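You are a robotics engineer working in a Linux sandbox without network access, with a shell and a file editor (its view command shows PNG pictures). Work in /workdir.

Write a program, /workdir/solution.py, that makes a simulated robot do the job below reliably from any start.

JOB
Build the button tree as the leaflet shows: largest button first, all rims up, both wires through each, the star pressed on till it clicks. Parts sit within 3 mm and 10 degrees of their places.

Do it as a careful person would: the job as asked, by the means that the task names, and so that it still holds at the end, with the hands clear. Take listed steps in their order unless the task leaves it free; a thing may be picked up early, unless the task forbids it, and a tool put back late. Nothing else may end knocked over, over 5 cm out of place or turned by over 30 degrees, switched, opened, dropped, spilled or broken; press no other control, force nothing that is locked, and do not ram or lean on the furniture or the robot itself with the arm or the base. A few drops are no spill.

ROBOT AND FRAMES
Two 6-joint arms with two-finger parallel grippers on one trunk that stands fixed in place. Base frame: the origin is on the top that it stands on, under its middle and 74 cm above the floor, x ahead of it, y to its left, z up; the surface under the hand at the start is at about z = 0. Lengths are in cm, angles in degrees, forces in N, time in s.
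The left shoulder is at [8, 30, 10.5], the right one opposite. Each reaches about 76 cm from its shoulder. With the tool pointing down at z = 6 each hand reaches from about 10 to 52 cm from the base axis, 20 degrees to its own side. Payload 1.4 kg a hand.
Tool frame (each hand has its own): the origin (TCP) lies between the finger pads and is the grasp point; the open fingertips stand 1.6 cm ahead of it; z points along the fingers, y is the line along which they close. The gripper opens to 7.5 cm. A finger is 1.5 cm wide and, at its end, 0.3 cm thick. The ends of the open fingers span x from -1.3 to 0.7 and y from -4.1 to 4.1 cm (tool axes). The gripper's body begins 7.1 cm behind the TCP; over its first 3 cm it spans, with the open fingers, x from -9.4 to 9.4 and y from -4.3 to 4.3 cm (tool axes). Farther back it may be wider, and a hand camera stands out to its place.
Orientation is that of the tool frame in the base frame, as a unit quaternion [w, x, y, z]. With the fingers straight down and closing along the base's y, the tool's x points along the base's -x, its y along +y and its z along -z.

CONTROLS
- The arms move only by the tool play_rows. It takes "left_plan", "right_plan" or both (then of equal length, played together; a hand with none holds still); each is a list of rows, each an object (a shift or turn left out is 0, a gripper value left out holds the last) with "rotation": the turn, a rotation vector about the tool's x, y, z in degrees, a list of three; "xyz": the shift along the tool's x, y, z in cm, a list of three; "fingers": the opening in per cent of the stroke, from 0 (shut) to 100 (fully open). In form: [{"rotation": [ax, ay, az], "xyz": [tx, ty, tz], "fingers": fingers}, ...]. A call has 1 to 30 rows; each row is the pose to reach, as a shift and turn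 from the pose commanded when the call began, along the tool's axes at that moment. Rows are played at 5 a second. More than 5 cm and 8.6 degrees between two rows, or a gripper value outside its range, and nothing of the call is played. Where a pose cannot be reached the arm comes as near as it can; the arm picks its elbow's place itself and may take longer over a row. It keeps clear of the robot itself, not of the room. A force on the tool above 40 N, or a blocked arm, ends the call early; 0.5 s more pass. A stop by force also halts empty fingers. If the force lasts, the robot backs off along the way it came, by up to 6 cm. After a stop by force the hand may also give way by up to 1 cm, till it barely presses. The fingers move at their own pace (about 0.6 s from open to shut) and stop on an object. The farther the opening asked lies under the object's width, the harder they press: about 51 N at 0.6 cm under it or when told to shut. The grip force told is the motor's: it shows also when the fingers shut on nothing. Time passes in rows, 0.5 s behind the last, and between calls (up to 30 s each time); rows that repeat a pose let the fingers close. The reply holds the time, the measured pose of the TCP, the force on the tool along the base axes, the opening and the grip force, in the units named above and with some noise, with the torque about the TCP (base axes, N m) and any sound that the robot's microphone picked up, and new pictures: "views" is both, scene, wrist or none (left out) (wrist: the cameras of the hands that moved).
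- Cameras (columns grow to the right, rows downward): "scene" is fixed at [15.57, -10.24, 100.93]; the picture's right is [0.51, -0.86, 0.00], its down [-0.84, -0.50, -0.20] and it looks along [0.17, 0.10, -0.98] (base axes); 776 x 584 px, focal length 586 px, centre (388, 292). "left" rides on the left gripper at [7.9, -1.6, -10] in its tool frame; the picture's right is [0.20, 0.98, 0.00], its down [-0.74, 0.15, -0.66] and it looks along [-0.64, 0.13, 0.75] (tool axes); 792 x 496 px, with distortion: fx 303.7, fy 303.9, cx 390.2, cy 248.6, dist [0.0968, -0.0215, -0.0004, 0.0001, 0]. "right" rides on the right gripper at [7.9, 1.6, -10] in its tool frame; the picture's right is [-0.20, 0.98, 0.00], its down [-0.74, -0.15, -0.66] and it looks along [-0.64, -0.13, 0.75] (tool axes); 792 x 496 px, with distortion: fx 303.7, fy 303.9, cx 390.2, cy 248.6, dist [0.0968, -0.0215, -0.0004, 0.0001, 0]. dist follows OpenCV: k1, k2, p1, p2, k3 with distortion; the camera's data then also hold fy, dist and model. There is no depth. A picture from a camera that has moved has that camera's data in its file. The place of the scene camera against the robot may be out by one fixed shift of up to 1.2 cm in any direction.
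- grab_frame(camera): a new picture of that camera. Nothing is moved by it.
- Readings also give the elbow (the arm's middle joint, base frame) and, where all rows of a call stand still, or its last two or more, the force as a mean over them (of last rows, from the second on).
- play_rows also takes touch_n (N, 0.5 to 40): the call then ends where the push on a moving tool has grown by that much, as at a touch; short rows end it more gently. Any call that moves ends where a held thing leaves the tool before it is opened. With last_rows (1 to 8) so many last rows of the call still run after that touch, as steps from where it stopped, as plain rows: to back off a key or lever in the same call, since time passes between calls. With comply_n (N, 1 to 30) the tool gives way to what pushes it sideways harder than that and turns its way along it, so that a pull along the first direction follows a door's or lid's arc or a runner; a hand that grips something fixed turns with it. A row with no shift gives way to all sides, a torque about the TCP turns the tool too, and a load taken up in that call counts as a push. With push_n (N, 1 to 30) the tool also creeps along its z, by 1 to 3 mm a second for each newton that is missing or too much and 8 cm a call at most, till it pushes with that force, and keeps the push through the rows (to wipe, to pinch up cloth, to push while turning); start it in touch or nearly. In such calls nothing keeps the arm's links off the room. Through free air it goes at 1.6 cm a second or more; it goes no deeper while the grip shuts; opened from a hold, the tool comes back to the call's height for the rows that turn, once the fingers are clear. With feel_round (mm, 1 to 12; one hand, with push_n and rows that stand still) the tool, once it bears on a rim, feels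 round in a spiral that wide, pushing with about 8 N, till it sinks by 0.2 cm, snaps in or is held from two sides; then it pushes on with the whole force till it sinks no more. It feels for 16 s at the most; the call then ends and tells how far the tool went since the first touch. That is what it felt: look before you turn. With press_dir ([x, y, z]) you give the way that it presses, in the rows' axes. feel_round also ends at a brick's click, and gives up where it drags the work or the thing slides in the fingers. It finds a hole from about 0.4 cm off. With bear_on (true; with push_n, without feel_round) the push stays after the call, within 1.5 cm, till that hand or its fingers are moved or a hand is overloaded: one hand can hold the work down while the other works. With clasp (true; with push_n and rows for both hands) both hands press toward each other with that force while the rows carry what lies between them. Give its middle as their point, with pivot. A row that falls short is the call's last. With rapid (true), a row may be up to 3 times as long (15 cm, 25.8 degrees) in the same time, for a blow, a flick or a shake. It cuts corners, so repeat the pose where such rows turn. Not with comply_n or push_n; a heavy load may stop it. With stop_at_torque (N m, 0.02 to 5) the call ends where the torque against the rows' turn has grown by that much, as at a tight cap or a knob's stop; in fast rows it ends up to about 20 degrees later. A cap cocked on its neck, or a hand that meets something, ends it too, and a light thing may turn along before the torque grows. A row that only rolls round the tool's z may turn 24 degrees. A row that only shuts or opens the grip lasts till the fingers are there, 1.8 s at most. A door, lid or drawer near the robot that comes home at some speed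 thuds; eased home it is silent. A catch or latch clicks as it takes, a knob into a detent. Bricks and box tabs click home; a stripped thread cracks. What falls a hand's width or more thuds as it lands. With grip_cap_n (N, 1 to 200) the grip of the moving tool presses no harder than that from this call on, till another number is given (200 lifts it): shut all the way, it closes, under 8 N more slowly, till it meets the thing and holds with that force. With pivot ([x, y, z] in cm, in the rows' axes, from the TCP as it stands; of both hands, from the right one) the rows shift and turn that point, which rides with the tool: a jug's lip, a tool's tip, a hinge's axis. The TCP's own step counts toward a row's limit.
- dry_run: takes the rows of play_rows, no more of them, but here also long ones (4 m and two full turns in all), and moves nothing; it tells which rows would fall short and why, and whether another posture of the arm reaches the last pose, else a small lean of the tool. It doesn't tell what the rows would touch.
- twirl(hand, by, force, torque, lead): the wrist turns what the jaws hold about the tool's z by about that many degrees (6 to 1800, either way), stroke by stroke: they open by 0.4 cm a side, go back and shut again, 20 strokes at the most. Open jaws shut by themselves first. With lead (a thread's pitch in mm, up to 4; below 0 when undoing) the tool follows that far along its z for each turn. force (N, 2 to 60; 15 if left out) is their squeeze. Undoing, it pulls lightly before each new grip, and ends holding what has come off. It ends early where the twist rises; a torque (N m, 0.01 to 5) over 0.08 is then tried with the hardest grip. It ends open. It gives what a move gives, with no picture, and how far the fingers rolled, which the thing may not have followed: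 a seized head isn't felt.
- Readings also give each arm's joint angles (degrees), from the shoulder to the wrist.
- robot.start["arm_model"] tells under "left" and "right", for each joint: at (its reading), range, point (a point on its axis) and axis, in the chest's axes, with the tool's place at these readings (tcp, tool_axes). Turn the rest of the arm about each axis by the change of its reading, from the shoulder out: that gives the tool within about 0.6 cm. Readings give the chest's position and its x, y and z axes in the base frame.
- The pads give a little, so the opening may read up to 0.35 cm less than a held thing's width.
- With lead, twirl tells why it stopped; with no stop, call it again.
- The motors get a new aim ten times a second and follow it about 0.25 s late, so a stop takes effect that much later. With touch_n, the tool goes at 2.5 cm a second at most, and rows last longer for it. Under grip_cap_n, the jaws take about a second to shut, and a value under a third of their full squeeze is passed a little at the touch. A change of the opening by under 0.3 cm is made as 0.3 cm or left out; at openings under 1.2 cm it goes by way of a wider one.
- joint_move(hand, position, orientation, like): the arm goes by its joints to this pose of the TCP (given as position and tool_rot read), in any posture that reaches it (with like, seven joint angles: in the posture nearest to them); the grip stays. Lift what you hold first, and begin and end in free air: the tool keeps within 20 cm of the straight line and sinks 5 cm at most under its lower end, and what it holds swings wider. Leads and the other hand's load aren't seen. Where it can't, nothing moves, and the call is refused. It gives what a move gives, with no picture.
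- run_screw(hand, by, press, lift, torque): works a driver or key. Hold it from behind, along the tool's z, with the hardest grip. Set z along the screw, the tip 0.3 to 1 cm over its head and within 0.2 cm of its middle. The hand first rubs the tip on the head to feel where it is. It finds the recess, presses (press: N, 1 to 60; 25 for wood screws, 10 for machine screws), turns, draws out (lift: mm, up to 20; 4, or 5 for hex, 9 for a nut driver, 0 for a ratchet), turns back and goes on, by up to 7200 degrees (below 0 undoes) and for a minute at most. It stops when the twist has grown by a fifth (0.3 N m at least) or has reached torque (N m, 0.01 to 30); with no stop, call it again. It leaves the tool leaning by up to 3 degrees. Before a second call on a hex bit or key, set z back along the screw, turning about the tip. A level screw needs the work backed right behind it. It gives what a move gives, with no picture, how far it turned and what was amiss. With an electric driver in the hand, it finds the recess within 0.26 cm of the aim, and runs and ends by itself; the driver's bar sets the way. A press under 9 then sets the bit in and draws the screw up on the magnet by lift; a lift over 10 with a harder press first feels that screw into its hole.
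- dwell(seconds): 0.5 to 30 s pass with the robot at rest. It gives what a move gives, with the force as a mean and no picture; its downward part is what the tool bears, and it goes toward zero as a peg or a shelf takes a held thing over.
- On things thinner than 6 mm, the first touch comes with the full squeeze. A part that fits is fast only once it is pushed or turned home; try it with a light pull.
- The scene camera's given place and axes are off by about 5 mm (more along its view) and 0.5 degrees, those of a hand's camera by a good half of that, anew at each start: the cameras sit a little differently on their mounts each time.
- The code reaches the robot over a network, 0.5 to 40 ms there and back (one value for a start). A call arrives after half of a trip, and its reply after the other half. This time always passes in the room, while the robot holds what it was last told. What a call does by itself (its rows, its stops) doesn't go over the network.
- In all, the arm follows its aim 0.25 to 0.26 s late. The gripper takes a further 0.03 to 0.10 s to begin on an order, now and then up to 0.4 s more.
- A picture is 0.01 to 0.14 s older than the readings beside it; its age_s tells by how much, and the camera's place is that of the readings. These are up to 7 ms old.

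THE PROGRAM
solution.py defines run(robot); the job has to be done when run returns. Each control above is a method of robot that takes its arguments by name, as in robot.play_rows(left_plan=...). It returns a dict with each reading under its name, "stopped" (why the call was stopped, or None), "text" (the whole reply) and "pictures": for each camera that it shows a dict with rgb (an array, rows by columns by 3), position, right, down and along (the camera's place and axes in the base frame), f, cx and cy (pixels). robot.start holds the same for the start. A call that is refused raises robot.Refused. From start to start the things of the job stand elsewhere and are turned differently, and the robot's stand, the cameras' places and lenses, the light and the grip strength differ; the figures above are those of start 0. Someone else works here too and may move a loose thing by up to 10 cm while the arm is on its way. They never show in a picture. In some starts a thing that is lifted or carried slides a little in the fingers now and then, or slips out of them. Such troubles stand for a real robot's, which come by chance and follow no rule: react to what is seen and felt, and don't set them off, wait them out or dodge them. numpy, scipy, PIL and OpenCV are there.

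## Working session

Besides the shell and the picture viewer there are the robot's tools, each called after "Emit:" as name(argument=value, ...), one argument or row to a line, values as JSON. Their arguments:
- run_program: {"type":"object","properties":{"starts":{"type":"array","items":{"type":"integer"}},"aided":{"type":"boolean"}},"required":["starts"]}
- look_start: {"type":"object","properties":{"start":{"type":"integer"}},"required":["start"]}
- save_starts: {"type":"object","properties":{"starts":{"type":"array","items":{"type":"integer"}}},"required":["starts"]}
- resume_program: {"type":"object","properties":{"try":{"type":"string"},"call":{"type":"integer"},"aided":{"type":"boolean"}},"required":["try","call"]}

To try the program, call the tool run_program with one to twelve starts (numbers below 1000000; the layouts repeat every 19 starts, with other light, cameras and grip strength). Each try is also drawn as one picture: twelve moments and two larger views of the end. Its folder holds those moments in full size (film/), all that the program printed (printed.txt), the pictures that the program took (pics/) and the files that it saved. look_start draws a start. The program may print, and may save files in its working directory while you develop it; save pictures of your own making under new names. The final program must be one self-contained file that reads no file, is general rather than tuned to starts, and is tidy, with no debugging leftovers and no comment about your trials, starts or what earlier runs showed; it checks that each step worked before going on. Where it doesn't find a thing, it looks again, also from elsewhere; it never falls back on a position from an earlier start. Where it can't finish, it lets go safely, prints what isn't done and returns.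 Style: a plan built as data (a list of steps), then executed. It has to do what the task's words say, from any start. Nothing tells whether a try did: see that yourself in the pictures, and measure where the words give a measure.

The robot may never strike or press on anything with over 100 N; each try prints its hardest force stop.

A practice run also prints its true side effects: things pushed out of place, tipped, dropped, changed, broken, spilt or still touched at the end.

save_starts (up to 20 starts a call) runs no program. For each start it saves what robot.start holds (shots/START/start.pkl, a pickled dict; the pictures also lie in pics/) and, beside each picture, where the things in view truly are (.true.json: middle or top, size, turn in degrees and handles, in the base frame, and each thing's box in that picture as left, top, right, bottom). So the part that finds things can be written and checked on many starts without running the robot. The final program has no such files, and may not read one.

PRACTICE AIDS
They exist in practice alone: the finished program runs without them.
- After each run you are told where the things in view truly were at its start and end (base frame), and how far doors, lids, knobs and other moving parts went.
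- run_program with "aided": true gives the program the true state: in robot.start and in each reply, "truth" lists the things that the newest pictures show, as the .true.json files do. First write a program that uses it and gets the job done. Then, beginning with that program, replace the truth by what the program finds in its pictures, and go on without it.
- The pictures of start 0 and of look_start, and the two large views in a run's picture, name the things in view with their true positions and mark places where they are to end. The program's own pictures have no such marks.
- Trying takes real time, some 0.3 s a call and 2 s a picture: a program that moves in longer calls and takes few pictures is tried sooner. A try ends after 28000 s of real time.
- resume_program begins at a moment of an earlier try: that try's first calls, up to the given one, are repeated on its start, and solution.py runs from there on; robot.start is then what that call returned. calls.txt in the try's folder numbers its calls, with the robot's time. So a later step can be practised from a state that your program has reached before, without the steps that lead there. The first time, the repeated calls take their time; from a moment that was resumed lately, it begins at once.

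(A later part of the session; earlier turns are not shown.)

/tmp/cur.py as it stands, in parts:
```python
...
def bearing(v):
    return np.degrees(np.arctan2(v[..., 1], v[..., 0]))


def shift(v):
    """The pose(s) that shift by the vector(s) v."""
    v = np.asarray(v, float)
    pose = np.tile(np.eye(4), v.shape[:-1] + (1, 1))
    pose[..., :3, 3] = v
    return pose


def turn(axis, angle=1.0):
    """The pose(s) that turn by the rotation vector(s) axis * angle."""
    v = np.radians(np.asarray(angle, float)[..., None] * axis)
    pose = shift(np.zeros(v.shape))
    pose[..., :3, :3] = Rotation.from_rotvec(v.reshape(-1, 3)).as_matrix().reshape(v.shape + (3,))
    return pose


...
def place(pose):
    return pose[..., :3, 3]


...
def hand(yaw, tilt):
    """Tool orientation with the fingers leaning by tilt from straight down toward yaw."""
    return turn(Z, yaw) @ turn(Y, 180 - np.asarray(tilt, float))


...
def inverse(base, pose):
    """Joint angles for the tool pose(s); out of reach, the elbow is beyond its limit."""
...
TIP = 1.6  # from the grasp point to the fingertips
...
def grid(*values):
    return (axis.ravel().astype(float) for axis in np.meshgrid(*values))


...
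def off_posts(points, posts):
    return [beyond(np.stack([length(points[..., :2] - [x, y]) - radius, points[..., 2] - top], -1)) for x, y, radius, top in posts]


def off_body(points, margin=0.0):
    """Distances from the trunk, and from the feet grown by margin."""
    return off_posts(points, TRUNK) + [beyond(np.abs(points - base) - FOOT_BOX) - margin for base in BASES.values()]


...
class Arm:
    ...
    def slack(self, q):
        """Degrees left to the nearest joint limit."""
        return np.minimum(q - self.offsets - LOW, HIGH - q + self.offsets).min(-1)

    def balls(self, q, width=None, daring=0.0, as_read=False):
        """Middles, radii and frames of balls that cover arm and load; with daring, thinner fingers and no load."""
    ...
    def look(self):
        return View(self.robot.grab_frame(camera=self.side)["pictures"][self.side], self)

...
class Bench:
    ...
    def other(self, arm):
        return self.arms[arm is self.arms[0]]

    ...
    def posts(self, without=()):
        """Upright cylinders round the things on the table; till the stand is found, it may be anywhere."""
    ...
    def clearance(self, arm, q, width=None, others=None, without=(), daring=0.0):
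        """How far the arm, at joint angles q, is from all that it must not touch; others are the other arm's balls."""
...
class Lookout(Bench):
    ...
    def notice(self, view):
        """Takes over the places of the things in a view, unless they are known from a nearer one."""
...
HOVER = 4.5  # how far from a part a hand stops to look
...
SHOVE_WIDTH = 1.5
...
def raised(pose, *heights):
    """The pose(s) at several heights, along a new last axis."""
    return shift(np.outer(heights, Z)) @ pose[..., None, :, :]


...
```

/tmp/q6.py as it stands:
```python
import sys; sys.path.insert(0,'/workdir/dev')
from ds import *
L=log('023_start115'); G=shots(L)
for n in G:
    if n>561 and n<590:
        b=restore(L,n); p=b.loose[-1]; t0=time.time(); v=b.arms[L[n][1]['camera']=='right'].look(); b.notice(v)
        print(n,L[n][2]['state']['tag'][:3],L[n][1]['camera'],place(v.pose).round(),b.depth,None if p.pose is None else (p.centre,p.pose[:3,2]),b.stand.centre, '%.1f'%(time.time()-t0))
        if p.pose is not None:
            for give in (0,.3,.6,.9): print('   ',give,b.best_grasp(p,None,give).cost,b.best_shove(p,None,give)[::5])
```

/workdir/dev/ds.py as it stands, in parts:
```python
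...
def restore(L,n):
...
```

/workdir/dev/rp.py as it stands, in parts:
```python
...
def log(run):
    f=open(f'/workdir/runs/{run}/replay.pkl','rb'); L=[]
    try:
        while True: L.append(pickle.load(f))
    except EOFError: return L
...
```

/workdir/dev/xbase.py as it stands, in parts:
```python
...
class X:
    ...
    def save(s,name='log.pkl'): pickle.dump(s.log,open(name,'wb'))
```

```bash
cd /workdir/dev; cat p2.py
```

```text
# ------------------------------------------------------------------ shapes

# Colours are (hue, strength) in the plane of log colour ratios.
RED, WOOD, BRASS, GOLD, DARK = (27, 0.55), (62, 0.45), (77, 0.55), (78, 0.75), (0, 0)
BUTTONS = {5.8: (154, 0.40), 5.3: (140, 0.45), 4.8: (197, 0.55), 4.3: (27, 0.80),
           3.8: (156, 0.47), 3.2: (75, 0.14), 2.6: (132, 0.43)}
HOLE_OFFSET, REEL_TOP, WIRE_TOP = 0.6, 6.2, 12.9
TIP = 1.6  # from the grasp point to the fingertips


class Trouble(Exception):
    """A step did not work."""


class Solid:
    """A convex piece of a thing.  Its outline is looked for only if it has a colour; slop is its play."""

    def __init__(self, corners, colour=None, slop=0.0):
        self.corners, self.colour, self.slop = np.array(corners, float), colour, slop
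        self.planes = np.unique(ConvexHull(self.corners).equations.round(5), axis=0)

    def hides(self, eye, points, margin):
        """Which of the points lie behind or inside the solid, grown by margin."""
        near = self.planes[:, :3] @ eye + self.planes[:, 3] - margin
        far = points @ self.planes[:, :3].T + self.planes[:, 3] - margin
        crossing = near / np.where(near == far, 1e-9, near - far)
        enter = np.where(near >= far, crossing, 0).max(-1, initial=0)
        return enter < np.where(near < far, crossing, 1).min(-1, initial=1)


def ring(radius, height, x=0.0, count=40):
    angles = np.linspace(0, 2 * np.pi, count, endpoint=False)
    return np.c_[x + radius * np.cos(angles), radius * np.sin(angles), np.full(count, height)]


def lathed(profile, colour=None, x=0.0, sides=40):
    """A solid of revolution about an upright axis, from (radius, height) pairs."""
    return Solid(np.vstack([ring(r, z, x, sides) for r, z in profile]), colour)


def slab(*sections, colour=None):
    """A solid through rectangles, each given as (xs, ys, z)."""
    return Solid([(x, y, z) for xs, ys, z in sections for x in xs for y in ys], colour)


class Thing:
    """Solids that move together.  The origin is the middle of the underside; holes and wires lie along x."""

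    rests, rest_doubt = np.eye(4)[None], np.zeros(6)  # the poses in which it lies on the table
    odd_rests = np.empty((0, 4, 4))  # and those in which it may only land after a fall
    middle = 0.0

    def __init__(self, name, solids, pose=None):
        self.name, self.solids, self.pose = name, solids, pose
        self.distance = np.inf  # from the camera that last placed it
        self.lift, self.level = 0.0, True  # how far over the table it was spotted, and whether it lies on it
        self.lost_at, self.fallen = None, False
        self.reliefs = [0.0, 0.035]  # how much of a rim shows on the upper face, and is expected to on the lower

    def fall(self):
        """Notes that the thing may now lie any way up, and on other things."""
        self.fallen, self.reliefs = True, [0.0, 0.06]

    def lost(self, how="is not where it was"):
        """Forgets where the thing is, and returns the trouble that this may mean."""
        if self.pose is not None:
            self.lost_at, self.pose = self.centre, None
        return Trouble(f"the {self.name} {how}")

    def at(self, pose):
        twin = copy.copy(self)
        twin.pose = pose
        return twin

    def fills(self, hold, width):
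        """Whether fingers that are so far apart can be holding it in that way."""
        return abs(width + 0.17 - self.span(hold)) < 0.3

    def on_table(self):
        """Its pose as spotted, set down on the table."""
        return shift(-Z * self.lift) @ self.pose

    def looks_like(self, other):
        return abs(self.solids[0].colour[0] - other.solids[0].colour[0]) < 30

    @property
    def centre(self):
        return place(self.pose @ shift(Z * self.middle))

    @property
    def upright(self):
        return self.pose[2, 2] > 0.7


def grid(*values):
    return (axis.ravel().astype(float) for axis in np.meshgrid(*values))


class Button(Thing):
    """A hold is a part's pose in the axes of the tool that holds it."""

    height, middle, floor = 0.8, 0.4, 0.64
    held_doubt = np.array([0.3, 0.3, 0.3, 5, 5, 0])
    over = shift(Z * height) @ turn(X, 180)

    def __init__(self, across, colour):
        r = across / 2
        super().__init__(f"{across} cm button", [lathed([(r - 0.04, 0), (r, 0.07), (r, 0.67), (r - 0.07, 0.78)], colour)])
        self.radius, self.area = r, np.pi * r * (r + 0.4)

    def on_table(self):
        return shift(self.centre * [1, 1, 0]) @ turn(Z, bearing(self.pose[:3, 0]))

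    def span(self, hold):
        return np.full(hold.shape[:-2], 2 * self.radius)

    def passable(self, hold):
        """Whether the hold leaves the top free for the other hand."""
        return ~from_above(hold)

    def top_holds(self):
        """Holds by the rim with the fingertips just short of the underside, and their costs."""
        yaw, tilt = grid(range(0, 360, 10), [-30, -22, -10, 0, 10, 15, 20, 25, 30, 35, 40, 45])
        height = 0.08 + 0.45 * np.abs(np.sin(np.radians(tilt))) + 0.3 * np.cos(np.radians(tilt))
        return inv(shift(np.outer(height, Z)) @ hand(yaw, tilt) @ shift([-0.12, 0, 0.3 - TIP])), ((tilt - 22) / 20) ** 2

    def grasps(self):
        """Tool poses that take it from where it lies, the holds that they give, and their costs."""
        holds, costs = self.top_holds()
        holds = holds if self.upright else holds @ self.over
        return self.pose @ inv(holds), holds, costs


class Star(Thing):
    height, middle, radius, area = 4.4, 1.9, 2.5, 11.0
    rests = np.vstack([turn(Z, range(0, 360, 45)) @ shift([0, 1.7, 1.45]) @ turn(X, 103), turn(Z, range(0, 180, 45))])
    odd_rests = np.vstack([turn(Z, range(0, 360, 45)) @ shift([-1.7, 0, 1.2]) @ turn(Y, 79),
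                           turn(Z, range(0, 360, 45)) @ shift([-0.7, 0, 3.57]) @ turn(Y, 144)])
    rest_doubt = np.array([0, 0, 0.05, 8, 8, 30])
    held_doubt = np.array([0.3, 0.3, 0.3, 6, 6, 6])

    def __init__(self):
        point = np.array([(x, y, z) for x, z in [(0, 0), (0.54, 0.74), (0, 1.87), (-0.54, 0.74)] for y in (-0.35, 0.35)])
        points = [Solid(apply(shift(Z * 2.55) @ turn(Y, 72 * k), point), GOLD) for k in range(5)]
        super().__init__("star", [lathed([(1.2, 0), (1.2, 1.3)], GOLD)] + points)

    def span(self, hold):
        """The width between the fingers: across the points, the faces or the foot, or from end to end."""
        closing = np.abs(hold[..., 1, :3]).argmax(-1)
        return np.where(from_above(hold), np.choose(closing, [3.56, 0.7, 0]), np.where(closing == 2, self.height, 2.4))

    def passable(self, hold):
        return self.span(hold) == 2.4

    def fills(self, hold, width):
        return super().fills(hold, width) if from_above(hold) or self.passable(hold) else width > 1.5

    def top_holds(self):
        """Holds by its two faces or, less firmly, by its side points, and their costs."""
        yaw, tilt = grid([0, 90, 180, 270], range(0, 46, 5))
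        points = yaw % 180 > 0
        tools = shift(np.outer(np.where(points, 3.13, 1.95), Z)) @ hand(yaw, tilt) @ shift(np.outer(0.7 * points - TIP, Z))
        return inv(tools), ((tilt - 18) / 20) ** 2 + 6 * points

    def grasps(self):
        """On its side it is taken by the foot or, just to move it, from end to end."""
        if self.upright:
            holds, costs = self.top_holds()
            return self.pose @ inv(holds), holds, costs
        # Each way: the place along the star, the fingers' turn, how far they may be askew and line it up, a cost.
        ways = np.array([(0.7, 0, askew, (askew / 14) ** 2) for askew in (-24, -12, 0, 12, 24)] + [(2.2, 90, 0, 4)])
        way, side, tilt = grid(range(len(ways)), [0, 180], range(-32, 41, 6))
        along, yaw, askew, costs = ways[way.astype(int)].T
        middles = apply(self.pose, np.outer(along, Z)) - np.outer(0.1 * (along > 1), Z)
        tools, lined_up = (shift(middles) @ hand(bearing(self.pose[:3, 2]) + side + yaw + off, tilt)
                           @ shift([0.1, 0, 0.65 - TIP]) for off in (askew, 0))
        awkward = (along < 1) & np.where(side, tilt > 15, tilt < 0)
        return tools, inv(lined_up) @ self.pose, np.where(awkward, np.inf, costs + ((tilt - 12) / 25) ** 2)


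def from_above(hold):
    """Whether the hand comes from above when the part is upright."""
    return hold[..., 2, 2] < -0.6


class Stand(Thing):
    radius, area = 5.0, 85.0
    rest_doubt = np.array([0, 0, 0, 0, 0, 2])

    def __init__(self):
        wire = [(0.15, REEL_TOP), (0.15, WIRE_TOP - 0.25), (0.03, WIRE_TOP)]
        super().__init__("stand", [lathed([(5, 0), (5, 1.06), (4.92, 1.18), (2, 1.5)], RED),
                                   lathed([(2.1, REEL_TOP - 0.5), (2.1, REEL_TOP)], WOOD),
                                   lathed([(1.7, 1.5), (1.7, REEL_TOP - 0.5)], sides=16)]
                         + [lathed(wire, BRASS, x, 12) for x in (-HOLE_OFFSET, HOLE_OFFSET)])
        self.top, self.height = REEL_TOP, WIRE_TOP  # where the next part will sit, and the highest point

    def stack(self, part):
        self.solids = self.solids + [Solid(solid.corners + Z * self.top, solid.colour, 0.05) for solid in part.solids]
        self.top += part.height
        self.height = max(self.height, self.top)


def finger(sign, y=0.0):
    """A finger in the tool's axes, with its pad in the plane at y."""
    end = ((-0.58, 0.58), (y, y + 0.29 * sign), TIP)
    waist = ((-2.86, 0.73), (y, y + 0.7 * sign), -1.3)
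    root = ((-8.2, 1.4), (y, y + 2.3 * sign), -6.2)
    return [slab(end, waist, colour=DARK), slab(waist, root)]


HOLE = lathed([(0.2, 0), (0.2, 0.1)], sides=8)
FINGERS = {sign: finger(sign) for sign in (-1, 1)}
PALM = [slab(((-9.4, 1.2), (-4.3, 4.3), -6.2), ((-9.4, 1.2), (-4.3, 4.3), -10)),
        lathed([(3.2, -10), (3.2, -19)], x=-4.4, sides=8)]


def hand_things(pose, width):
    """The palm and the two fingers of a hand."""
    fingers = [Thing("finger", FINGERS[sign], pose @ shift(Y * sign * width / 2)) for sign in (-1, 1)]
    return [Thing("palm", PALM, pose)] + fingers


def in_sight(eye, points, things, margin=0.1, own=None):
    """Which of the points none of the things hides from the eye."""
    free = np.ones(points.shape[:-1], bool)
    for thing in things:
        back = inv(thing.pose)
        local_eye, local = apply(back, eye[None])[0], apply(back, points)
        for solid in thing.solids:
            if solid is not own:
                free &= ~solid.hides(local_eye, local, margin)
    return free


# ---------------------------------------------------------------- pictures

class Lens:
    def __init__(self, picture):
        self.focus = np.array([picture["f"], picture.get("fy", picture["f"])])
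        self.centre = np.array([picture["cx"], picture["cy"]])
        self.warp = np.array(picture.get("dist", np.zeros(5)), float)
        self.size = np.array(picture["rgb"].shape[1::-1])

    def pixels(self, local):
        """Where points given in the camera's axes show in the picture."""
        flat = local[..., :2] / np.maximum(local[..., 2:], 1e-3)
        k1, k2, p1, p2, k3 = self.warp
        r = np.minimum((flat ** 2).sum(-1, keepdims=True), 3.5)
        skew = np.array([p2, p1])
        gain = 1 + r * (k1 + r * (k2 + r * k3)) + 2 * (flat @ skew)[..., None]
        return (flat * gain + r * skew) * self.focus + self.centre

    def rays(self, pixels):
        flat = cv2.undistortPoints(((pixels - self.centre) / self.focus).reshape(-1, 1, 2), np.eye(3), self.warp)
        return np.c_[flat[:, 0], np.ones(len(flat))]

    def shows(self, pixels, border):
        return ((pixels > border) & (pixels < self.size - 1 - border)).all(-1)


def camera_pose(picture):
    pose = shift(picture["position"])
    pose[:3, :3] = Rotation.from_matrix(np.array([picture[k] for k in ("right", "down", "along")]).T).as_matrix()
    return pose


class View:
    """A hand camera's picture with its grey balanced.  Its pose follows the arm's offsets and its own play."""

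    def __init__(self, picture, arm):
        rgb = picture["rgb"].astype(np.float32) + 1
        light = rgb.mean(2)
        bright = light >= np.median(light)
        self.image = rgb / np.median(rgb[bright] / light[bright, None], 0)
        self.arm, self.lens, self.width = arm, arm.lens, arm.width
        self.read = inverse(arm.told_base, camera_pose(picture) @ inv(arm.told_mount))
        self.play = np.zeros(6)
        self.matches, self.holes = {}, {}
        self.lenience = 0.2  # what an edge counts where the thing's colour does not show at it

    @property
    def q(self):
        return self.read + self.arm.offsets + self.play

    @property
    def tool(self):
        return forward(self.arm.base, self.q)

    @property
    def pose(self):
        return self.tool @ self.arm.mount

    def own_hand(self):
        return [] if self.width is None else hand_things(self.tool, self.width)

    def pixels(self, points):
        return self.lens.pixels(apply(inv(self.pose), points))

    def sample(self, pixels):
        flat = pixels.reshape(len(pixels), -1, 2).astype(np.float32)
        colours = cv2.remap(self.image, flat, None, cv2.INTER_LINEAR, borderMode=cv2.BORDER_REPLICATE)
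        return colours.reshape(pixels.shape[:-1] + (3,))

    def patches(self, colour, height):
        """The outlines of the patches of a colour, taken to lie level at that height."""
        mask = likeness(cv2.GaussianBlur(self.image, (0, 0), 1), colour) > min(0.6, 0.3 + 0.04 / colour[1])
        mask = cv2.morphologyEx(mask.astype(np.uint8), cv2.MORPH_OPEN, np.ones((3, 3)))
        pose, found = self.pose, []
        for contour in cv2.findContours(mask, cv2.RETR_EXTERNAL, cv2.CHAIN_APPROX_SIMPLE)[0]:
            rays = self.lens.rays(cv2.convexHull(contour)[:, 0]) @ pose[:3, :3].T
            if cv2.contourArea(contour) > 60 and unit(rays)[:, 2].max() < -0.25:
                found.append(np.float32(pose[:2, 3] + rays[:, :2] * (height - pose[2, 3]) / rays[:, 2:]))
        return found


def likeness(rgb, colour):
    """About 1 where a pixel has the colour and 0 where it is grey or of another hue."""
    if colour is DARK:
        return -np.log(rgb.mean(-1) + 10)
    red, green, blue = np.moveaxis(np.log(rgb + 10), -1, 0)
    a, b = (red - green) / 2 ** 0.5, (red + green - 2 * blue) / 6 ** 0.5
    cos, sin = np.cos(np.radians(colour[0])), np.sin(np.radians(colour[0]))
    along, aside = a * cos + b * sin, b * cos - a * sin
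    return np.clip(along / colour[1], 0, 1) * np.exp(-(aside / (0.05 + 0.3 * np.abs(along))) ** 2)


# ------------------------------------------------- fitting shapes to pictures

GAMMA = 2.2  # a lens blurs in linear light, so edges are located there
ARM_DOUBT = np.array([0.8, 0.6, 1.2, 3, 2, 2, 0.25, 0.25, 0.3])  # joint offsets, then a shift of the base


def outline(lens, eye, thing, solid, around):
    """Visible points of a solid's outline (in the thing's axes), their pixels and outward normals."""
    to_camera = inv(eye) @ thing.pose
    local = apply(to_camera, solid.corners)
    flat = local[:, :2] / np.maximum(local[:, 2:], 1)
    order = cv2.convexHull(flat.astype(np.float32), returnPoints=False)[:, 0]
    order = np.r_[order, order[0]]
    arc = np.r_[0, np.cumsum(length(np.diff(flat[order], axis=0)))] * lens.focus[0]
    marks = np.linspace(1, arc[-1] - 1, min(int(arc[-1] / 2.5) + 3, 160)) + np.array([[0], [-0.5], [0.5]])
    points = np.stack([np.interp(marks, arc, c) for c in solid.corners[order].T], -1)
    pixels, before, after = lens.pixels(apply(to_camera, points))
    normals = unit(after - before)[:, ::-1] * [1, -1]
    good = lens.shows(pixels, 5)
    world, eye = apply(thing.pose, points[0, good]), place(eye)
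    alike = Thing("backdrop", [other for other in thing.solids if other.colour == solid.colour], thing.pose)
    good[good] = (in_sight(eye, world, [other for other in around if other is not thing])
                  & in_sight(eye, world, [thing], -0.01, solid) & in_sight(eye, 2 * world - eye, [alike], -0.01, solid))
    return points[0, good], pixels[good], normals[good]


def edges(view, thing, around, reach):
    """For each solid in sight: outline points, where their edges show within reach pixels, normals, clearness."""
    eye, steps, profiles = view.pose, np.arange(-reach - 3, reach + 3.1, 0.5), {}
    shifts = np.stack(np.meshgrid(*[np.arange(-reach, reach + 0.1, max(0.5, reach / 12))] * 2), -1).reshape(-1, 2)
    shifts = shifts[length(shifts) <= reach]
    votes = np.zeros(len(shifts))
    for solid in thing.solids:
        points, pixels, normals = outline(view.lens, eye, thing, solid, around) if solid.colour else ([],) * 3
        if not len(points):
            continue
        lines = pixels[:, None] + steps[:, None] * normals[:, None]
        along = normals[:, None, ::-1] * [1, -1]
        colours = np.mean([view.sample(lines + k * along) for k in (-1, 0, 1)], 0)
        slope = length(gaussian_filter1d(colours ** GAMMA, 1.2, 1, order=1))
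        slope /= GAMMA * (colours.mean((1, 2))[:, None] + 20) ** (GAMMA - 0.5)
        like = likeness(colours, solid.colour)
        fade = 4 * np.clip(np.roll(like, 3, 1) - np.roll(like, -4, 1), 0, 0.5) + view.lenience
        peak = (slope >= np.roll(slope, 1, 1)) & (slope > np.roll(slope, -1, 1)) & (np.abs(steps) <= reach)
        clear = peak * np.minimum(fade, 1) * np.minimum(slope / 0.25, 1)
        at_shifts = np.rint(2 * (normals @ shifts.T - steps[0])).astype(int)
        votes += np.take_along_axis(gaussian_filter1d(clear, 1 + reach / 5, 1), at_shifts, 1).sum(0)
        profiles[solid] = points, pixels, normals, slope, peak * slope ** 0.5 * fade, clear
    agreed, found = shifts[(votes * (1 - 0.2 * (length(shifts) / reach) ** 2)).argmax()], {}
    for solid, (points, pixels, normals, slope, merit, clear) in profiles.items():
        near = np.exp(-((steps - (normals @ agreed)[:, None]) / (0.7 * reach)) ** 2)
        rows, best = np.arange(len(points)), (merit * near).argmax(1).clip(1, len(steps) - 2)
        a, b, c = (slope[rows, best + k] for k in (-1, 0, 1))
        miss = steps[best] + 0.25 * np.clip((a - c) / np.minimum(a - 2 * b + c, -1e-9), -1, 1)
        found[solid] = points, pixels + miss[:, None] * normals, normals, clear[rows, best]
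    return found


def evidence(lens, eye, thing, matches, scale):
    """Normal equations (6 x 7) for a thing's shift and turn in one view, and how many of its points agree."""
    equations, count, agree = np.zeros((7, 7)), 0, 0
    for solid, (points, pixels, normals, clear) in matches.items():
        world = apply(thing.pose, points)
        probes = lens.pixels(apply(inv(eye), world + 0.01 * np.eye(4, 3, -1)[:, None]))
        miss, *beside = ((probes - pixels) * normals).sum(-1)
        push = (np.array(beside) - miss).T / 0.01
        rows = np.c_[push, np.cross(world - place(thing.pose), push), miss, normals, np.ones(len(miss))]
        full = rows.T @ (rows * (clear / (scale ** 2 + miss ** 2))[:, None])
        # The whole outline may be shifted and grown a little without telling anything about the pose.
        slop = 0.15 + solid.slop * length(push).mean()
        shared = full[7:, 7:] + np.diag(1 / np.array([slop, slop, 0.3]) ** 2)
        equations += full[:7, :7] - full[:7, 7:] @ np.linalg.solve(shared, full[7:, :7])
        count, agree = count + len(miss), agree + (clear * (np.abs(miss) < 0.5 + 0.03 * length(push))).sum()
    return equations[:6], count, agree


def fit(views, doubts, around=(), reaches=(6, 4, 3, 2), play=0.0, learn=False, afresh=True):
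    """Moves things till their outlines lie on the edges in the views (those found earlier, unless afresh).

    doubts maps each thing to how far it may be off: x, y, z and the turns about them.  play is the
    degrees by which the joints may be off in one view; with learn, the arms' own errors are fitted too.
    Returns, for each view and thing, how many outline points are in sight and how many of them agree.
    """
    arms = list({view.arm: 0 for view in views})
    spreads = {**doubts, **{view: [play] * 6 for view in views}, **{arm: learn * ARM_DOUBT for arm in arms}}
    ends = np.cumsum([len(spread) for spread in spreads.values()])
    slot = {key: np.arange(end - len(spreads[key]), end) for key, end in zip(spreads, ends)}
    stiffness = 1 / np.maximum(np.concatenate(list(spreads.values())), 1e-5) ** 2
    moved = np.zeros(len(stiffness))
    per_degree = np.diag(np.r_[1, 1, 1, np.radians([1, 1, 1])])
    tally = np.zeros((len(views), len(doubts), 2))
    for reach in reaches:
        for view in views if afresh else ():
            hiding = [*doubts, *around, *view.own_hand()]
            view.matches.update({thing: edges(view, thing, hiding, reach) | view.holes.get(thing, {}) for thing in doubts})
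        for scale in (reach / 2, reach / 3.5):
            normal, pull = np.diag(stiffness), stiffness * moved
            for i, view in enumerate(views):
                eye = view.pose
                for j, thing in enumerate(doubts):
                    if view.matches.get(thing):
                        equations, *tally[i, j] = evidence(view.lens, eye, thing, view.matches[thing], scale)
                        joints = np.radians(twists(view.arm.base, view.q, place(thing.pose)))
                        lever = np.c_[per_degree, -joints, -joints @ np.eye(6, 9) - np.eye(6, 3) @ view.arm.base_shifts]
                        columns = np.r_[slot[thing], slot[view], slot[view.arm]]
                        normal[np.ix_(columns, columns)] += lever.T @ equations[:, :6] @ lever
                        pull[columns] += lever.T @ equations[:, 6]
            step = -np.linalg.solve(normal, pull)
            moved += step
            for thing in doubts:
                thing.pose = nudge(thing.pose, *step[slot[thing]].reshape(2, 3))
            for view in views:
                view.play = view.play + step[slot[view]]
            for arm in arms:
                arm.set_errors(arm.errors + step[slot[arm]])
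    return tally


def share(tally):
    """The share of the outline points that agree; too few points count against it."""
    return tally[..., 1] / (tally[..., 0] + 8)


def face_wires(views, stand):
    """Turns the stand till its wires lie where they show."""
    angles = np.arange(-90, 90, 1.0)
    wires = [(x, 0, z) for x in (-HOLE_OFFSET, HOLE_OFFSET) for z in np.linspace(stand.top + 0.5, WIRE_TOP - 0.3, 12)]
    world = apply(stand.pose @ turn(Z, angles), np.array(wires))
    total = np.zeros(len(angles))
    for view in views:
        pixels = view.pixels(world)
        usable = view.lens.shows(pixels, 2) & in_sight(place(view.pose), world, view.own_hand())
        total += (likeness(view.sample(pixels), BRASS) * usable.all(0)).mean(1)
    stand.pose = stand.pose @ turn(Z, angles[gaussian_filter1d(total, 2, mode="wrap").argmax()])


def face_holes(view, part, within=90):
    """Turns a button till its holes lie on two dark spots, and notes in the view where these show."""
    cell, floor = 0.02, part.floor if part.pose[:3, 2] @ (place(view.pose) - part.centre) > 0 else 0
    ticks = np.arange(-60, 61) * cell
    face = np.stack(np.meshgrid(ticks, ticks, [floor]), -1)[:, :, 0]
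    dark = likeness(view.sample(view.pixels(apply(part.pose, face))), DARK).astype(np.float32)
    spots = np.maximum(cv2.GaussianBlur(dark, (0, 0), 0.1 / cell) - cv2.GaussianBlur(dark, (0, 0), 0.22 / cell), 0)
    spins = turn(Z, np.arange(-within, within, 0.5))
    pairs = np.array([cv2.getRectSubPix(spots, (35, 35), 60 + hole) * cv2.getRectSubPix(spots, (35, 35), 60 - hole)
                      for hole in spins[:, :2, 0] * HOLE_OFFSET / cell])
    best, row, column = np.unravel_index(pairs.argmax(), pairs.shape)
    part.dbg = np.array([column - 17, row - 17]) * cell, rotvec(spins[best])[2], pairs.max() ** 0.5
    if pairs.max() > 0.1 ** 2:
        holes = np.repeat([[-HOLE_OFFSET, 0, floor], [HOLE_OFFSET, 0, floor]], 8, 0)
        pixels = view.pixels(apply(part.pose @ shift([(column - 17) * cell, (row - 17) * cell, 0]) @ spins[best], holes))
        view.holes[part] = {HOLE: (holes, pixels, np.tile(ring(1, 0, count=8)[:, :2], (2, 1)), np.ones(16))}
        part.pose = part.pose @ spins[best]


def rim_relief(view, part):
    """How strongly the inner wall of a rim shows on the far side of the face that is taken for a button's top."""
    far = bearing(-apply(inv(part.pose), place(view.pose)[None])[0])
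    radii = np.arange(0, part.radius - 0.25, 0.025)
    face = apply(part.pose @ turn(Z, far + np.arange(-80, 80, 2.0)), np.outer(radii, X) + Z * 0.76)
    shade = likeness(view.sample(view.pixels(face)), DARK).reshape(10, -1, len(radii)).mean(1)
    ridges = gaussian_filter1d(shade, 1.5, mode="nearest") - gaussian_filter1d(shade, 7, mode="nearest")
    return np.median(np.ptp(ridges[:, radii > 0.8 * part.radius - 0.3], axis=1))


def candidates(view, thing):
    """Where the thing was last, and where the colours tell that it may lie; a fallen one may touch one of its colour."""
    last = thing.lost_at if thing.pose is None else thing.centre
    if last is not None and view.lens.shows(view.pixels(last[None]), 0).all():
        yield last[:2]
    for outer in view.patches(thing.solids[0].colour, 0.7):
        m = cv2.moments(outer)
        if 0.5 < m["m00"] / thing.area < 1.7 + thing.fallen:
            yield m["m10"] / m["m00"], m["m01"] / m["m00"]
        if thing.fallen and isinstance(thing, Button) and 1.2 < m["m00"] / thing.area and m["m00"] < 200:
            ticks = (np.arange(low, high, 0.7 * thing.radius) for low, high in zip(outer.min(0), outer.max(0)))
            yield from (xy for xy in zip(*grid(*ticks)) if cv2.pointPolygonTest(outer, xy, True) > thing.radius / 2)


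def spot(view, thing, doubt=0.3, farthest=58):
    """The thing where it lies on the table in a view, or None; doubt is how far off the table may be (cm)."""
    best, found = 0.6, None
    doubts = thing.rest_doubt + [3, 3, doubt, 2 * doubt, 2 * doubt, 0] + thing.fallen * np.array([0, 0, 0.4, 10, 10, 0])
    middles = [np.array([x, y, 0]) for x, y in candidates(view, thing) if -8 < x < farthest and abs(y) < 56]
    for rest, middle in product(np.vstack([thing.rests, *[thing.odd_rests] * thing.fallen]), middles):
        twin = thing.at(shift(middle) @ rest)
        twin.solids = [solid for solid in thing.solids if solid.colour != BRASS]  # the wires may be turned any way
        twin.distance = length(place(view.pose) - middle)
        reach = 4 + 80 * thing.radius / twin.distance
        if share(fit([view], {twin: doubts}, (), [reach] * (1 + (doubt > 1)) + [6, 3])) < 0.25:
            continue
        score = share(fit([view], {twin: doubts / 2}, (), (3, 2)))[0, 0]
        lean, twin.lift = length(twin.pose[2, :3] - rest[2, :3]), (twin.centre - thing.at(rest).centre)[2]
        twin.level = abs(twin.pose[2, 2] - rest[2, 2]) < 0.1 and lean < 0.07 + doubt / 10 + 0.3 * isinstance(thing, Star)
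        twin.level &= abs(twin.lift) < 2.5 * doubt
        if score > best and (twin.level or thing.fallen and -0.4 < twin.lift < 2):
            best, found = score, twin
        if best > 0.85:
            break
    return found


def learn_mount(arm, views):
    """Shifts the camera on its mount till the open fingers show where they are."""
    blend = copy.copy(views[0])
    blend.image = np.percentile([view.image for view in views], 80, 0).astype(np.float32)
    blend.width, blend.matches = None, {}
    fingers = Thing("fingers", finger(-1, -STROKE / 2) + finger(1, STROKE / 2), blend.tool)
    if share(fit([blend], {fingers: [0.4] * 3 + [0] * 3}, reaches=(16, 12, 8, 5, 3, 2))) > 0.6:
        arm.mount = inv(fingers.pose) @ blend.pose


def learn_offsets(views, stand, buttons):
    """Finds the joint offsets with which all views agree on where the stand and the buttons are."""
    def adjust(things):
        for view in views:
            view.play = np.zeros(6)
            view.arm.set_errors(np.zeros(9))
        doubts = {thing: [5, 5, 0, 0, 0, 0] for thing in things}
        return fit(views, doubts, reaches=(60, 30, 15, 8, 4, 2, 2), play=0.15, learn=True, afresh=False)

    # First by the height and tilt at which unmistakable things seem to lie, then by their places in all views.
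    plain = [stand] + [one for one in buttons if sum(one.looks_like(other) for other in buttons) == 1]
    alone = [twin for view in views for thing in plain if (twin := spot(view, thing, 2.0))]
    for twin in alone:
        twin.pose = shift(place(twin.pose) * [1, 1, 0]) @ turn(Z, bearing(twin.pose[:3, 0]))
    adjust(alone)
    shared = []
    for thing in [stand, *buttons]:
        seen = {view: twin for view in views if (twin := spot(view, thing, 0.4))}
        if len(seen) > 1:
            places = np.array([place(twin.pose) * [1, 1, 0] for twin in seen.values()])
            shared.append(thing.at(shift(places[(length(places[:, None] - places) < 3).sum(1).argmax()])))
            for view, twin in seen.items():
                spin = turn(Z, bearing(twin.pose[:3, 0]))
                view.matches[shared[-1]] = {solid: (apply(spin, points), *rest)
                                            for solid, (points, *rest) in view.matches[twin].items()}
    return shared, adjust(shared)
```

```bash
cd /workdir/dev; cat hook.py h2.py x_drop.py build.sh; export OMP_NUM_THREADS=1; python3 /tmp/q6.py
```

```text
# ======== dev hooks
import pickle, time
np.set_printoptions(precision=2,suppress=True,linewidth=170)
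_f=None
def say(*a):
    global _f
    if _f is None: _f=open('say.txt','w')
    print(*a,file=_f,flush=True)
class Tap:
    def __init__(s,robot):
        s.r=robot; s.start=robot.start; s.Refused=robot.Refused; s.truth={}; s.n=0
        s.f=None if hasattr(robot,'replaying') and robot.replaying is True else open('replay.pkl','wb'); s.rec('start',{},robot.start)
    def rec(s,name,k,o):
        for t in o.get('truth') or []: s.truth[t['size'][0] if t['name']=='coat button' else t['name']]=t
        if s.f: pickle.dump((name,k,dict(o,**(dict(state=export(s.b),truths=dict(s.truth)) if name=='grab_frame' else {}))),s.f); s.f.flush()
        if 't' in o: s.t=o['t']
        return o
    def __getattr__(s,name):
        def f(**k):
            s.n+=1; return s.rec(name,k,getattr(s.r,name)(**k))
        return f
def pkey(p): return p and (round(2*p.radius,1) if isinstance(p,Button) else 'tree '+p.name)
def export(b):
    import inspect
    return dict(tag=[f.function for f in inspect.stack(0)[2:9] if f.function not in ('g','f','look','rec','<lambda>')],depth=b.depth,stand=b.stand.pose,top=b.stand.top,
        loose={pkey(p):(p.pose,p.distance) for p in b.loose},more={pkey(p):(p.fallen,p.lost_at,list(p.reliefs)) for p in b.loose},
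        arms={a.side:dict(errors=a.errors,mount=a.mount,hold=a.hold,load=pkey(a.load),aim=a.aim,reply={k:v for k,v in a.reply.items() if k not in('pictures','truth')}) for a in b.arms})

import traceback, functools
TAP=None
key=pkey
def tr(p):
    t=TAP.truth.get(key(p))
    return t and (np.array(t['centre']),t['yaw'],t['tilt'])
def logged(cls,name,after=None):
    f=getattr(cls,name)
    @functools.wraps(f)
    def g(s,*a,**k):
        c=time.process_time(); n=TAP.n
        try: r=f(s,*a,**k)
        except Trouble as e:
            say(f'[{TAP.t:.0f}s #{TAP.n}] {name} TROUBLE {e}'); raise
        x=''
        if after:
            try: x=after(s,r,*a,**k)
            except Exception as e: x='hookerr '+repr(e)
        if x is not None: say(f'[{TAP.t:.0f}s #{n}-{TAP.n} cpu{time.process_time()-c:.1f}] {name}',x)
        return r
    setattr(cls,name,g)
def err(p):
    t=tr(p)
    if p.pose is None: return f'{p.name}: none'
    if not t: return f'{p.name}: {p.centre}'
    return f'{p.name}: e{(p.centre-t[0])[:2]} z{p.pose[2,3]:.2f} yaw e{wrap(bearing(p.pose[:3,0])-t[1],180):.0f}'
def a_survey(s,r): return '\n  '.join([f'depth {s.depth:.1f}']+[f'{a.side} {a.errors}' for a in s.arms]+[err(p) for p in [s.stand]+s.loose])
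def a_close(s,r,arm,part,tool,back,*a):
    return f'{part.name} {arm.side} w {arm.width} at {place(tool)} tilt {np.degrees(np.arccos(-tool[2,2])):.0f} q {arm.q.round()} {err(part)} F {arm.force}'
def a_feel(s,r,arm,view,around=()):
    if len(around): return None
    p=arm.load; return f'{r} seen {s.seen:.2f} hold {place(arm.hold)} w {arm.width} tilt {np.degrees(np.arccos(min(1,p.pose[2,2]))):.1f} {err(p)} truth {tr(p)}'
def a_pin(s,r):
    x=err(s.stand)
    if x!=getattr(s,'lastpin',0): s.lastpin=x; return x+f' n{len(s.stand_views)}'
def a_trace(s,arm,way=None,spin=None):
    p=arm.load; t,st=tr(p),tr(s.stand); f=np.array(arm.reply[arm.side+'_wrist_force'])
    x=f'true way {(st[0]-t[0])[:2]} z {t[0][2]} yaw {wrap(st[1]-t[1],180):.0f} tilt {t[2]}' if t and st else ''
    if way is not None: x=f'way {way} spin {spin.round(1)} sh {share(s.debug[2]).ravel()} '+x
    say(f'   #{TAP.n}',x,'F',f,arm.heard[-1])
Builder.trace=a_trace
logged(Builder,'inspect',lambda s,r,a:f'relief {np.array(a.load.reliefs)*100} above {from_above(a.hold)}' if a.load.fallen or a.load.reliefs[0]<.08 and isinstance(a.load,Button) else None)
logged(Builder,'survey',a_survey); logged(Builder,'close_in',a_close); logged(Builder,'feel_load',a_feel); logged(Builder,'meeting',lambda s,r,g:np.array(s.dbg))
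logged(Builder,'pin_stand',a_pin); logged(Builder,'hover',lambda s,r,p:f'cost {r.cost:.1f} {r.arm.side} shove {r.shove}'); logged(Builder,'shut_on',lambda *a:None)
for nm in ('approach','thread','press','put_aside','hand_over','recover','give_up'): logged(Builder,nm)
for nm in ('take','fetch','lower','let_go','check'): logged(Builder,nm,lambda *a:None)
logged(Builder,'is_seated',lambda s,r,p,v:f'{r} z {s.debug[1].pose[2,3]:.2f} {share(s.debug[2]).ravel()} truth {tr(p)}')
_i0=Builder.__init__
def _i(s,robot): TAP.b=s; _i0(s,robot)
Builder.__init__=_i
_run=run
def run(robot):
    global TAP
    TAP=Tap(robot)
    try: _run(TAP)
    except Exception as e:
        say(traceback.format_exc()); print('EXC',repr(e)[:100])
    say('end t',TAP.t,'calls',TAP.n,'cpu',time.process_time())

# practice only: opens the fingers now and then while a part is carried
DROP=np.random.default_rng(); _tv=Arm.travel; DROPS={}
def travel(s,way,width=None):
    p=s.load
    if p and DROPS.get(p,0)<2 and DROP.random()<(.55 if isinstance(p,Button) else .35):
        DROPS[p]=DROPS.get(p,0)+1
        q=np.vstack([sweep(a,b,1) for a,b in zip([s.q]+way,way)]); k=min(len(q)-1,int(DROP.uniform(.15,1.15)*len(q)))
        _tv(s,list(q[:k:8])+[q[k]]); at=place(s.pose@s.hold); s.grip(min(7.5,s.width+1.2)); TAP.dwell(seconds=2)
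        o=TAP.grab_frame(camera='scene'); seen=[t for t in o['truth'] if key(p) in(t['size'][0],t['name'])]; st=TAP.b.stand.centre
        say('DROP',p.name,'from',at,'stand',length((at-st)[:2]).round(1),'to',[(t['centre'],t['tilt'],'stand %.1f'%length((t['centre']-st)[:2])) for t in seen])
        raise Trouble('dropped')
    _tv(s,way,width)
Arm.travel=travel
#!/bin/sh
cd /workdir/dev; cat p1.py p2.py p3.py p4.py hook.py h2.py $* > ../solution.py; python3 -m py_compile ../solution.py
566 ['view_of', 'search', 'hover'] right [ 17. -31.  20.] 51.420312634680464 None [39.42  2.02 -0.  ] 0.0
570 ['view_of', 'search', 'hover'] left [26. 15. 20.] 51.420312634680464 (array([46.5 ,  5.31,  1.02]), array([-0.87, -0.39, -0.29])) [39.42  2.02 -0.  ] 0.9
    0 inf (np.float64(inf), array([ 0.73, -5.96,  0.  ]))
    0.3 inf (np.float64(inf), array([ 0.73, -5.96,  0.  ]))
    0.6 inf (np.float64(inf), array([ 0.73, -5.96,  0.  ]))
    0.9 12.125030262214878 (np.float64(inf), array([ 0.73, -5.96,  0.  ]))
572 ['hover', 'take', 'fetch'] left [42. -2. 15.] 51.420312634680464 None [39.42  2.02 -0.  ] 2.3
575 ['view_of', 'search', 'hover'] left [ 20. -10.  22.] 51.420312634680464 None [39.46  1.98 -0.  ] 0.8
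578 ['view_of', 'search', 'hover'] right [ 25. -17.  22.] 51.420312634680464 None [39.46  1.98 -0.  ] 1.6
581 ['view_of', 'search', 'hover'] left [32. 30. 18.] 51.420312634680464 (array([45.74,  5.3 ,  1.02]), array([-0.91, -0.35, -0.21])) [39.46  1.98 -0.  ] 1.8
    0 inf (np.float64(inf), array([-5.56,  2.25,  0.  ]))
    0.3 inf (np.float64(inf), array([ 3.75, -9.27,  0.  ]))
    0.6 inf (np.float64(inf), array([ 3.75, -9.27,  0.  ]))
    0.9 inf (np.float64(inf), array([ 3.75, -9.27,  0.  ]))
584 ['view_of', 'search', 'hover'] left [28. 32. 20.] 51.420312634680464 (array([46.12,  5.55,  1.02]), array([-0.91, -0.36, -0.21])) [39.47  2.   -0.  ] 1.8
    0 inf (np.float64(inf), array([ 2.25, -5.56,  0.  ]))
    0.3 inf (np.float64(inf), array([ 2.25, -5.56,  0.  ]))
    0.6 inf (np.float64(inf), array([ 2.25, -5.56,  0.  ]))
    0.9 inf (np.float64(inf), array([ 2.25, -5.56,  0.  ]))
587 ['view_of', 'search', 'hover'] left [31. 33. 20.] 51.420312634680464 (array([45.84,  5.94,  1.02]), array([-0.88, -0.4 , -0.25])) [39.5   2.03 -0.  ] 1.7
    0 inf (np.float64(inf), array([ 2.25, -5.56,  0.  ]))
    0.3 inf (np.float64(inf), array([ 2.25, -5.56,  0.  ]))
    0.6 inf (np.float64(inf), array([ 2.25, -5.56,  0.  ]))
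    0.9 inf (np.float64(inf), array([ 2.25, -5.56,  0.  ]))
```

```bash
cd /workdir/dev; export OMP_NUM_THREADS=1; cat > /tmp/q7.py <<'E'
import sys; sys.path.insert(0,'/workdir/dev')
from ds import *
L=log('023_start115'); n=581
b=restore(L,n); part=b.loose[-1]; v=b.arms[0].look(); b.notice(v); self=b
print(part.centre,b.stand.centre,b.depth,b.stand.top)
yaw, tilt, roll, veer, far = grid(range(0, 360, 15), [-20, -10, 0, 15,30,45], [-32,-16, 0, 16,32], [-22, 0, 22], [6, 10])
ahead, middle = place(turn(Z, yaw + veer) @ shift(-X)), part.centre * [1, 1, 0]
tips = middle - ahead * (part.radius + 1.2) + np.outer(0.3 + np.hypot(tilt, roll) / 100, Z)
tools, shoves = shift(tips) @ hand(yaw, tilt) @ turn(X, roll) @ shift(-Z * TIP), ahead * far[:, None]
track = middle + np.multiply.outer([0.25, 0.5, 0.75, 1], shoves)
free = np.min(off_body(track) + off_posts(track, self.posts([part])), (0, 1)) > part.radius - 0.3
print('free dirs',sorted(set(bearing(ahead[free]).round())))
columns = np.hstack([raised(pose, 0, HOVER) for pose in (tools, shift(shoves) @ tools)])
for arm in b.arms:
    q=inverse(arm.base,columns); sp=arm.slack(q).min(1); ok=free&(sp>2.5)
    room=b.clearance(arm,q[ok],SHOVE_WIDTH,[b.other(arm).balls(b.other(arm).rest)],[part],1.0)
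    print(arm.side,free.sum(),ok.sum())
    for k in np.argsort(-room.min(1))[:8]:
        i=np.flatnonzero(ok)[k]; print('  ',yaw[i],tilt[i],roll[i],veer[i],far[i],shoves[i],room[k],sp[i])
E
python3 /tmp/q7.py; ls ../runs/023_start115 ../runs/023_start115/film
```

```text
[45.74  5.3   1.02] [39.46  1.98 -0.  ] 51.420312634680464 11.800000000000002
free dirs [np.float64(-68.0), np.float64(-67.0), np.float64(-60.0), np.float64(-53.0), np.float64(-52.0), np.float64(-45.0), np.float64(-38.0), np.float64(-37.0), np.float64(-30.0), np.float64(-23.0), np.float64(-22.0), np.float64(-15.0), np.float64(-8.0), np.float64(-7.0), np.float64(-0.0), np.float64(7.0), np.float64(8.0), np.float64(15.0), np.float64(22.0), np.float64(23.0), np.float64(30.0), np.float64(37.0), np.float64(38.0), np.float64(45.0), np.float64(52.0), np.float64(53.0), np.float64(60.0), np.float64(67.0), np.float64(68.0), np.float64(75.0), np.float64(82.0), np.float64(83.0), np.float64(90.0), np.float64(97.0), np.float64(98.0), np.float64(105.0), np.float64(112.0), np.float64(113.0), np.float64(120.0)]
left 2280 469
   300.0 45.0 16.0 0.0 10.0 [-5.    8.66  0.  ] [2.27 2.97 2.27 4.49] 39.897761715809054
   300.0 45.0 16.0 0.0 6.0 [-3.   5.2  0. ] [2.27 2.97 2.27 4.5 ] 41.53824582610743
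   285.0 30.0 16.0 0.0 10.0 [-2.59  9.66  0.  ] [2.11 3.16 2.2  4.92] 9.760990101082736
   285.0 30.0 16.0 0.0 6.0 [-1.55  5.8   0.  ] [2.11 3.16 2.2  4.79] 9.760990101082736
   285.0 45.0 16.0 0.0 6.0 [-1.55  5.8   0.  ] [2.1  3.59 2.27 4.31] 31.4892180727584
   285.0 45.0 16.0 0.0 10.0 [-2.59  9.66  0.  ] [2.1  3.59 2.27 4.27] 28.157469836739867
   315.0 45.0 32.0 -22.0 6.0 [-2.34  5.52  0.  ] [1.99 3.57 1.99 4.12] 33.335269462276244
   315.0 45.0 32.0 -22.0 10.0 [-3.91  9.21  0.  ] [1.99 3.57 1.99 4.03] 31.755567144494364
right 2280 252
   300.0 -20.0 -16.0 -22.0 10.0 [-1.39  9.9   0.  ] [ 1.01  2.53 -0.44 -0.44] 15.474749043907948
   315.0 -20.0 -16.0 -22.0 6.0 [-2.34  5.52  0.  ] [ 0.46  1.5  -0.54 -0.15] 17.312072653706604
   300.0 0.0 -16.0 -22.0 10.0 [-1.39  9.9   0.  ] [-0.55  0.33 -0.43  0.41] 10.200386759436398
   285.0 -20.0 0.0 0.0 6.0 [-1.55  5.8   0.  ] [ 2.09  3.03 -0.56  0.49] 9.178474282417412
   300.0 -10.0 -16.0 -22.0 10.0 [-1.39  9.9   0.  ] [ 0.86  1.36 -0.64 -0.3 ] 15.662545444644806
   315.0 -10.0 -16.0 -22.0 10.0 [-3.91  9.21  0.  ] [ 0.18  3.02 -0.71 -0.21] 16.3630023775805
   315.0 0.0 -16.0 -22.0 10.0 [-3.91  9.21  0.  ] [ 0.15  1.74 -0.93  0.1 ] 15.458124515115394
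   315.0 -20.0 -16.0 -22.0 10.0 [-3.91  9.21  0.  ] [ 0.46  1.5  -0.95 -0.46] 16.5046936110952
../runs/023_start115:
calls.txt
film
film.png
pics
printed.txt
replay.pkl
say.txt
solution.py

../runs/023_start115/film:
00_0s.png
01_28s.png
02_79s.png
03_100s.png
04_126s.png
05_177s.png
06_222s.png
07_311s.png
08_385s.png
09_478s.png
10_658s.png
11_699s.png
```

```bash
cd /workdir/dev; export OMP_NUM_THREADS=1; cat > /tmp/q8.py <<'E'
import sys; sys.path.insert(0,'/workdir/dev')
from ds import *
from PIL import Image
L=log('023_start115')
ims=[L[n][2]['pictures'][L[n][1]['camera']]['rgb'] for n in (570,572,575,581)]
Image.fromarray(np.vstack([np.hstack(ims[:2]),np.hstack(ims[2:])])).save('/tmp/a.png')
E
python3 /tmp/q8.py; cat t7.py; cat lay.py
```

```text
# planner feasibility on true layouts
from dv import *
import os
def bench(s):
    st=pickle.load(open(f'/workdir/shots/{s}/start.pkl','rb')); b=Builder(types.SimpleNamespace(start=st)); T=layout(s)
    t=T['tree stand']; b.stand.pose=shift([*t['centre'][:2],0])@turn(Z,t['yaw'])
    for p in b.loose:
        t=T.get(2*p.radius if isinstance(p,Button) else 'tree star')
        if t is None: continue
        p.pose=turn(Z,t['yaw'])@p.rests[0]; p.pose=shift((np.array(t['centre'])-p.centre)*[1,1,0])@p.pose
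        b.depth=max(b.depth,t['centre'][0])
    b.depth=max(b.depth,b.stand.centre[0])
    rng=np.random.default_rng(s+int(os.environ.get('SEED',0))*100)
    for a in b.arms: a.set_errors(rng.normal(size=9)*ARM_DOUBT*('SEED' in os.environ)); setq(a,a.rest)
    return b
def setq(a,q,w=7.5):
    q=q-a.offsets; T=forward(a.told_base,q); a.reply=dict(a.reply); a.reply[a.side+'_position']=place(T); a.reply[a.side+'_tool_rot']=np.roll(Rotation.from_matrix(T[:3,:3]).as_quat(),1); a.aim=q; a.reply[a.side+'_width']=w
def mv(b,a,q,w):
    o=b.other(a); q0=o.q; b.go(a,q,w); return '' if np.allclose(q0,o.q) else '#'
Arm.travel=lambda s,way,width=None: setq(s,way[-1],s.width if width is None else width)
Arm.grip=lambda s,w: setq(s,s.q,w)
def plan(b,p):
    x=''; a=None
    try:
        for _ in range(8):
            if a is None:
                g=b.way_to_move(p,None); a=g.arm; x+=f'{a.side[0]}{g.cost:.0f}'+f'g{b.give}'*(b.give>0)
                x+=mv(b,a,inverse(a.base,shift(Z*HOVER)@g.tool),g.width)
                if g.hold is None: x+='S%s'%g.shove[:2].round(); p.pose=shift(.8*g.shove)@p.pose; setq(a,a.rest); a=None; continue
                setq(a,a.q,p.span(g.hold)); a.load,a.hold,a.found=p,g.hold,p.pose
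            elif not p.passable(a.hold) and b.onward_effort(a,p,a.hold[None])[0]==np.inf:
                p.pose=b.resting_place(a); x+='>'+mv(b,a,inverse(a.base,shift(Z*HOVER)@p.pose@inv(a.hold)),a.width); a.load=None; setq(a,a.rest); a=None
            elif p.passable(a.hold):
                q,h=b.meeting(a); g=Grasp(0,b.other(a),forward(a.base,q)@a.hold@inv(h),0,h); x+='H(%.0f,%d)'%(b.dbg[0],b.dbg[-1]); x+=mv(b,a,q,a.width); t=g.arm; setq(t,t.rest,opening(p,g.hold)); x+=mv(b,t,inverse(t.base,g.tool@shift(-Z*5.5)),p.span(g.hold))
                a.load=None; setq(a,a.rest); a=t; a.load,a.hold=p,g.hold
            else: break
        else: raise Trouble('loop')
        col=b.column(b.seats()[b.tree_effort(a,p,a.hold[None]).argmin()]@inv(a.hold)); q=b.watch_post(a,col); w=b.other(a); e=place(forward(w.base,q)@w.mount)-b.stand.centre-Z*WIRE_TOP
        x+=mv(b,w,q,7.5)+mv(b,a,inverse(a.base,col[2]),a.width)+mv(b,w,q,7.5)+f'w{p.span(a.hold):.1f}'*isinstance(p,Star)
    except Trouble as e: x+='!'+str(e)[:19]
    for a in b.arms: a.load=None; setq(a,a.rest)
    return x
def do(s):
    b=bench(s); o=[]; t0=time.time()
    for p in list(b.loose):
        o.append('?' if p.pose is None else plan(b,p)); b.loose.remove(p); b.stand.stack(p)
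    return ' '.join([str(s),*o,f'{time.time()-t0:.0f}s'])
if __name__=='__main__':
    import multiprocessing as mp
    print('\n'.join(mp.Pool(2).map(do,range(19),1)))
import json,glob,numpy as np
def layout(s):
    T={}
    for f in glob.glob(f'/workdir/shots/{s%19}/pics/*.true.json'):
        for t in json.load(open(f))['things']:
            k=t['size'][0] if t['name']=='coat button' else t['name'] if 'tree' in t['name'] else (t['name'],round(t['centre'][1]))
            T[k]=t
    return T
if __name__=='__main__':
  for s in range(19):
    T=layout(s); parts={k:t for k,t in T.items() if not isinstance(k,tuple)}
    far=max(t['centre'][0] for t in parts.values()); o=[]
    for k,t in T.items():
        if isinstance(k,tuple):
            a=np.radians(t['yaw']); fx=t['centre'][0]-abs(np.cos(a))*t['size'][0]/2-abs(np.sin(a))*t['size'][1]/2
            o.append(f"{k[0][:5]}@{k[1]}:{fx-far:.1f}")
    st=T['tree stand']; sr=T.get('tree star')
    print(s,len(parts),'far',far,'stand',st['centre'][:2],st['yaw'],'star',sr and (sr['centre'][:2],sr['yaw']),*o)
```

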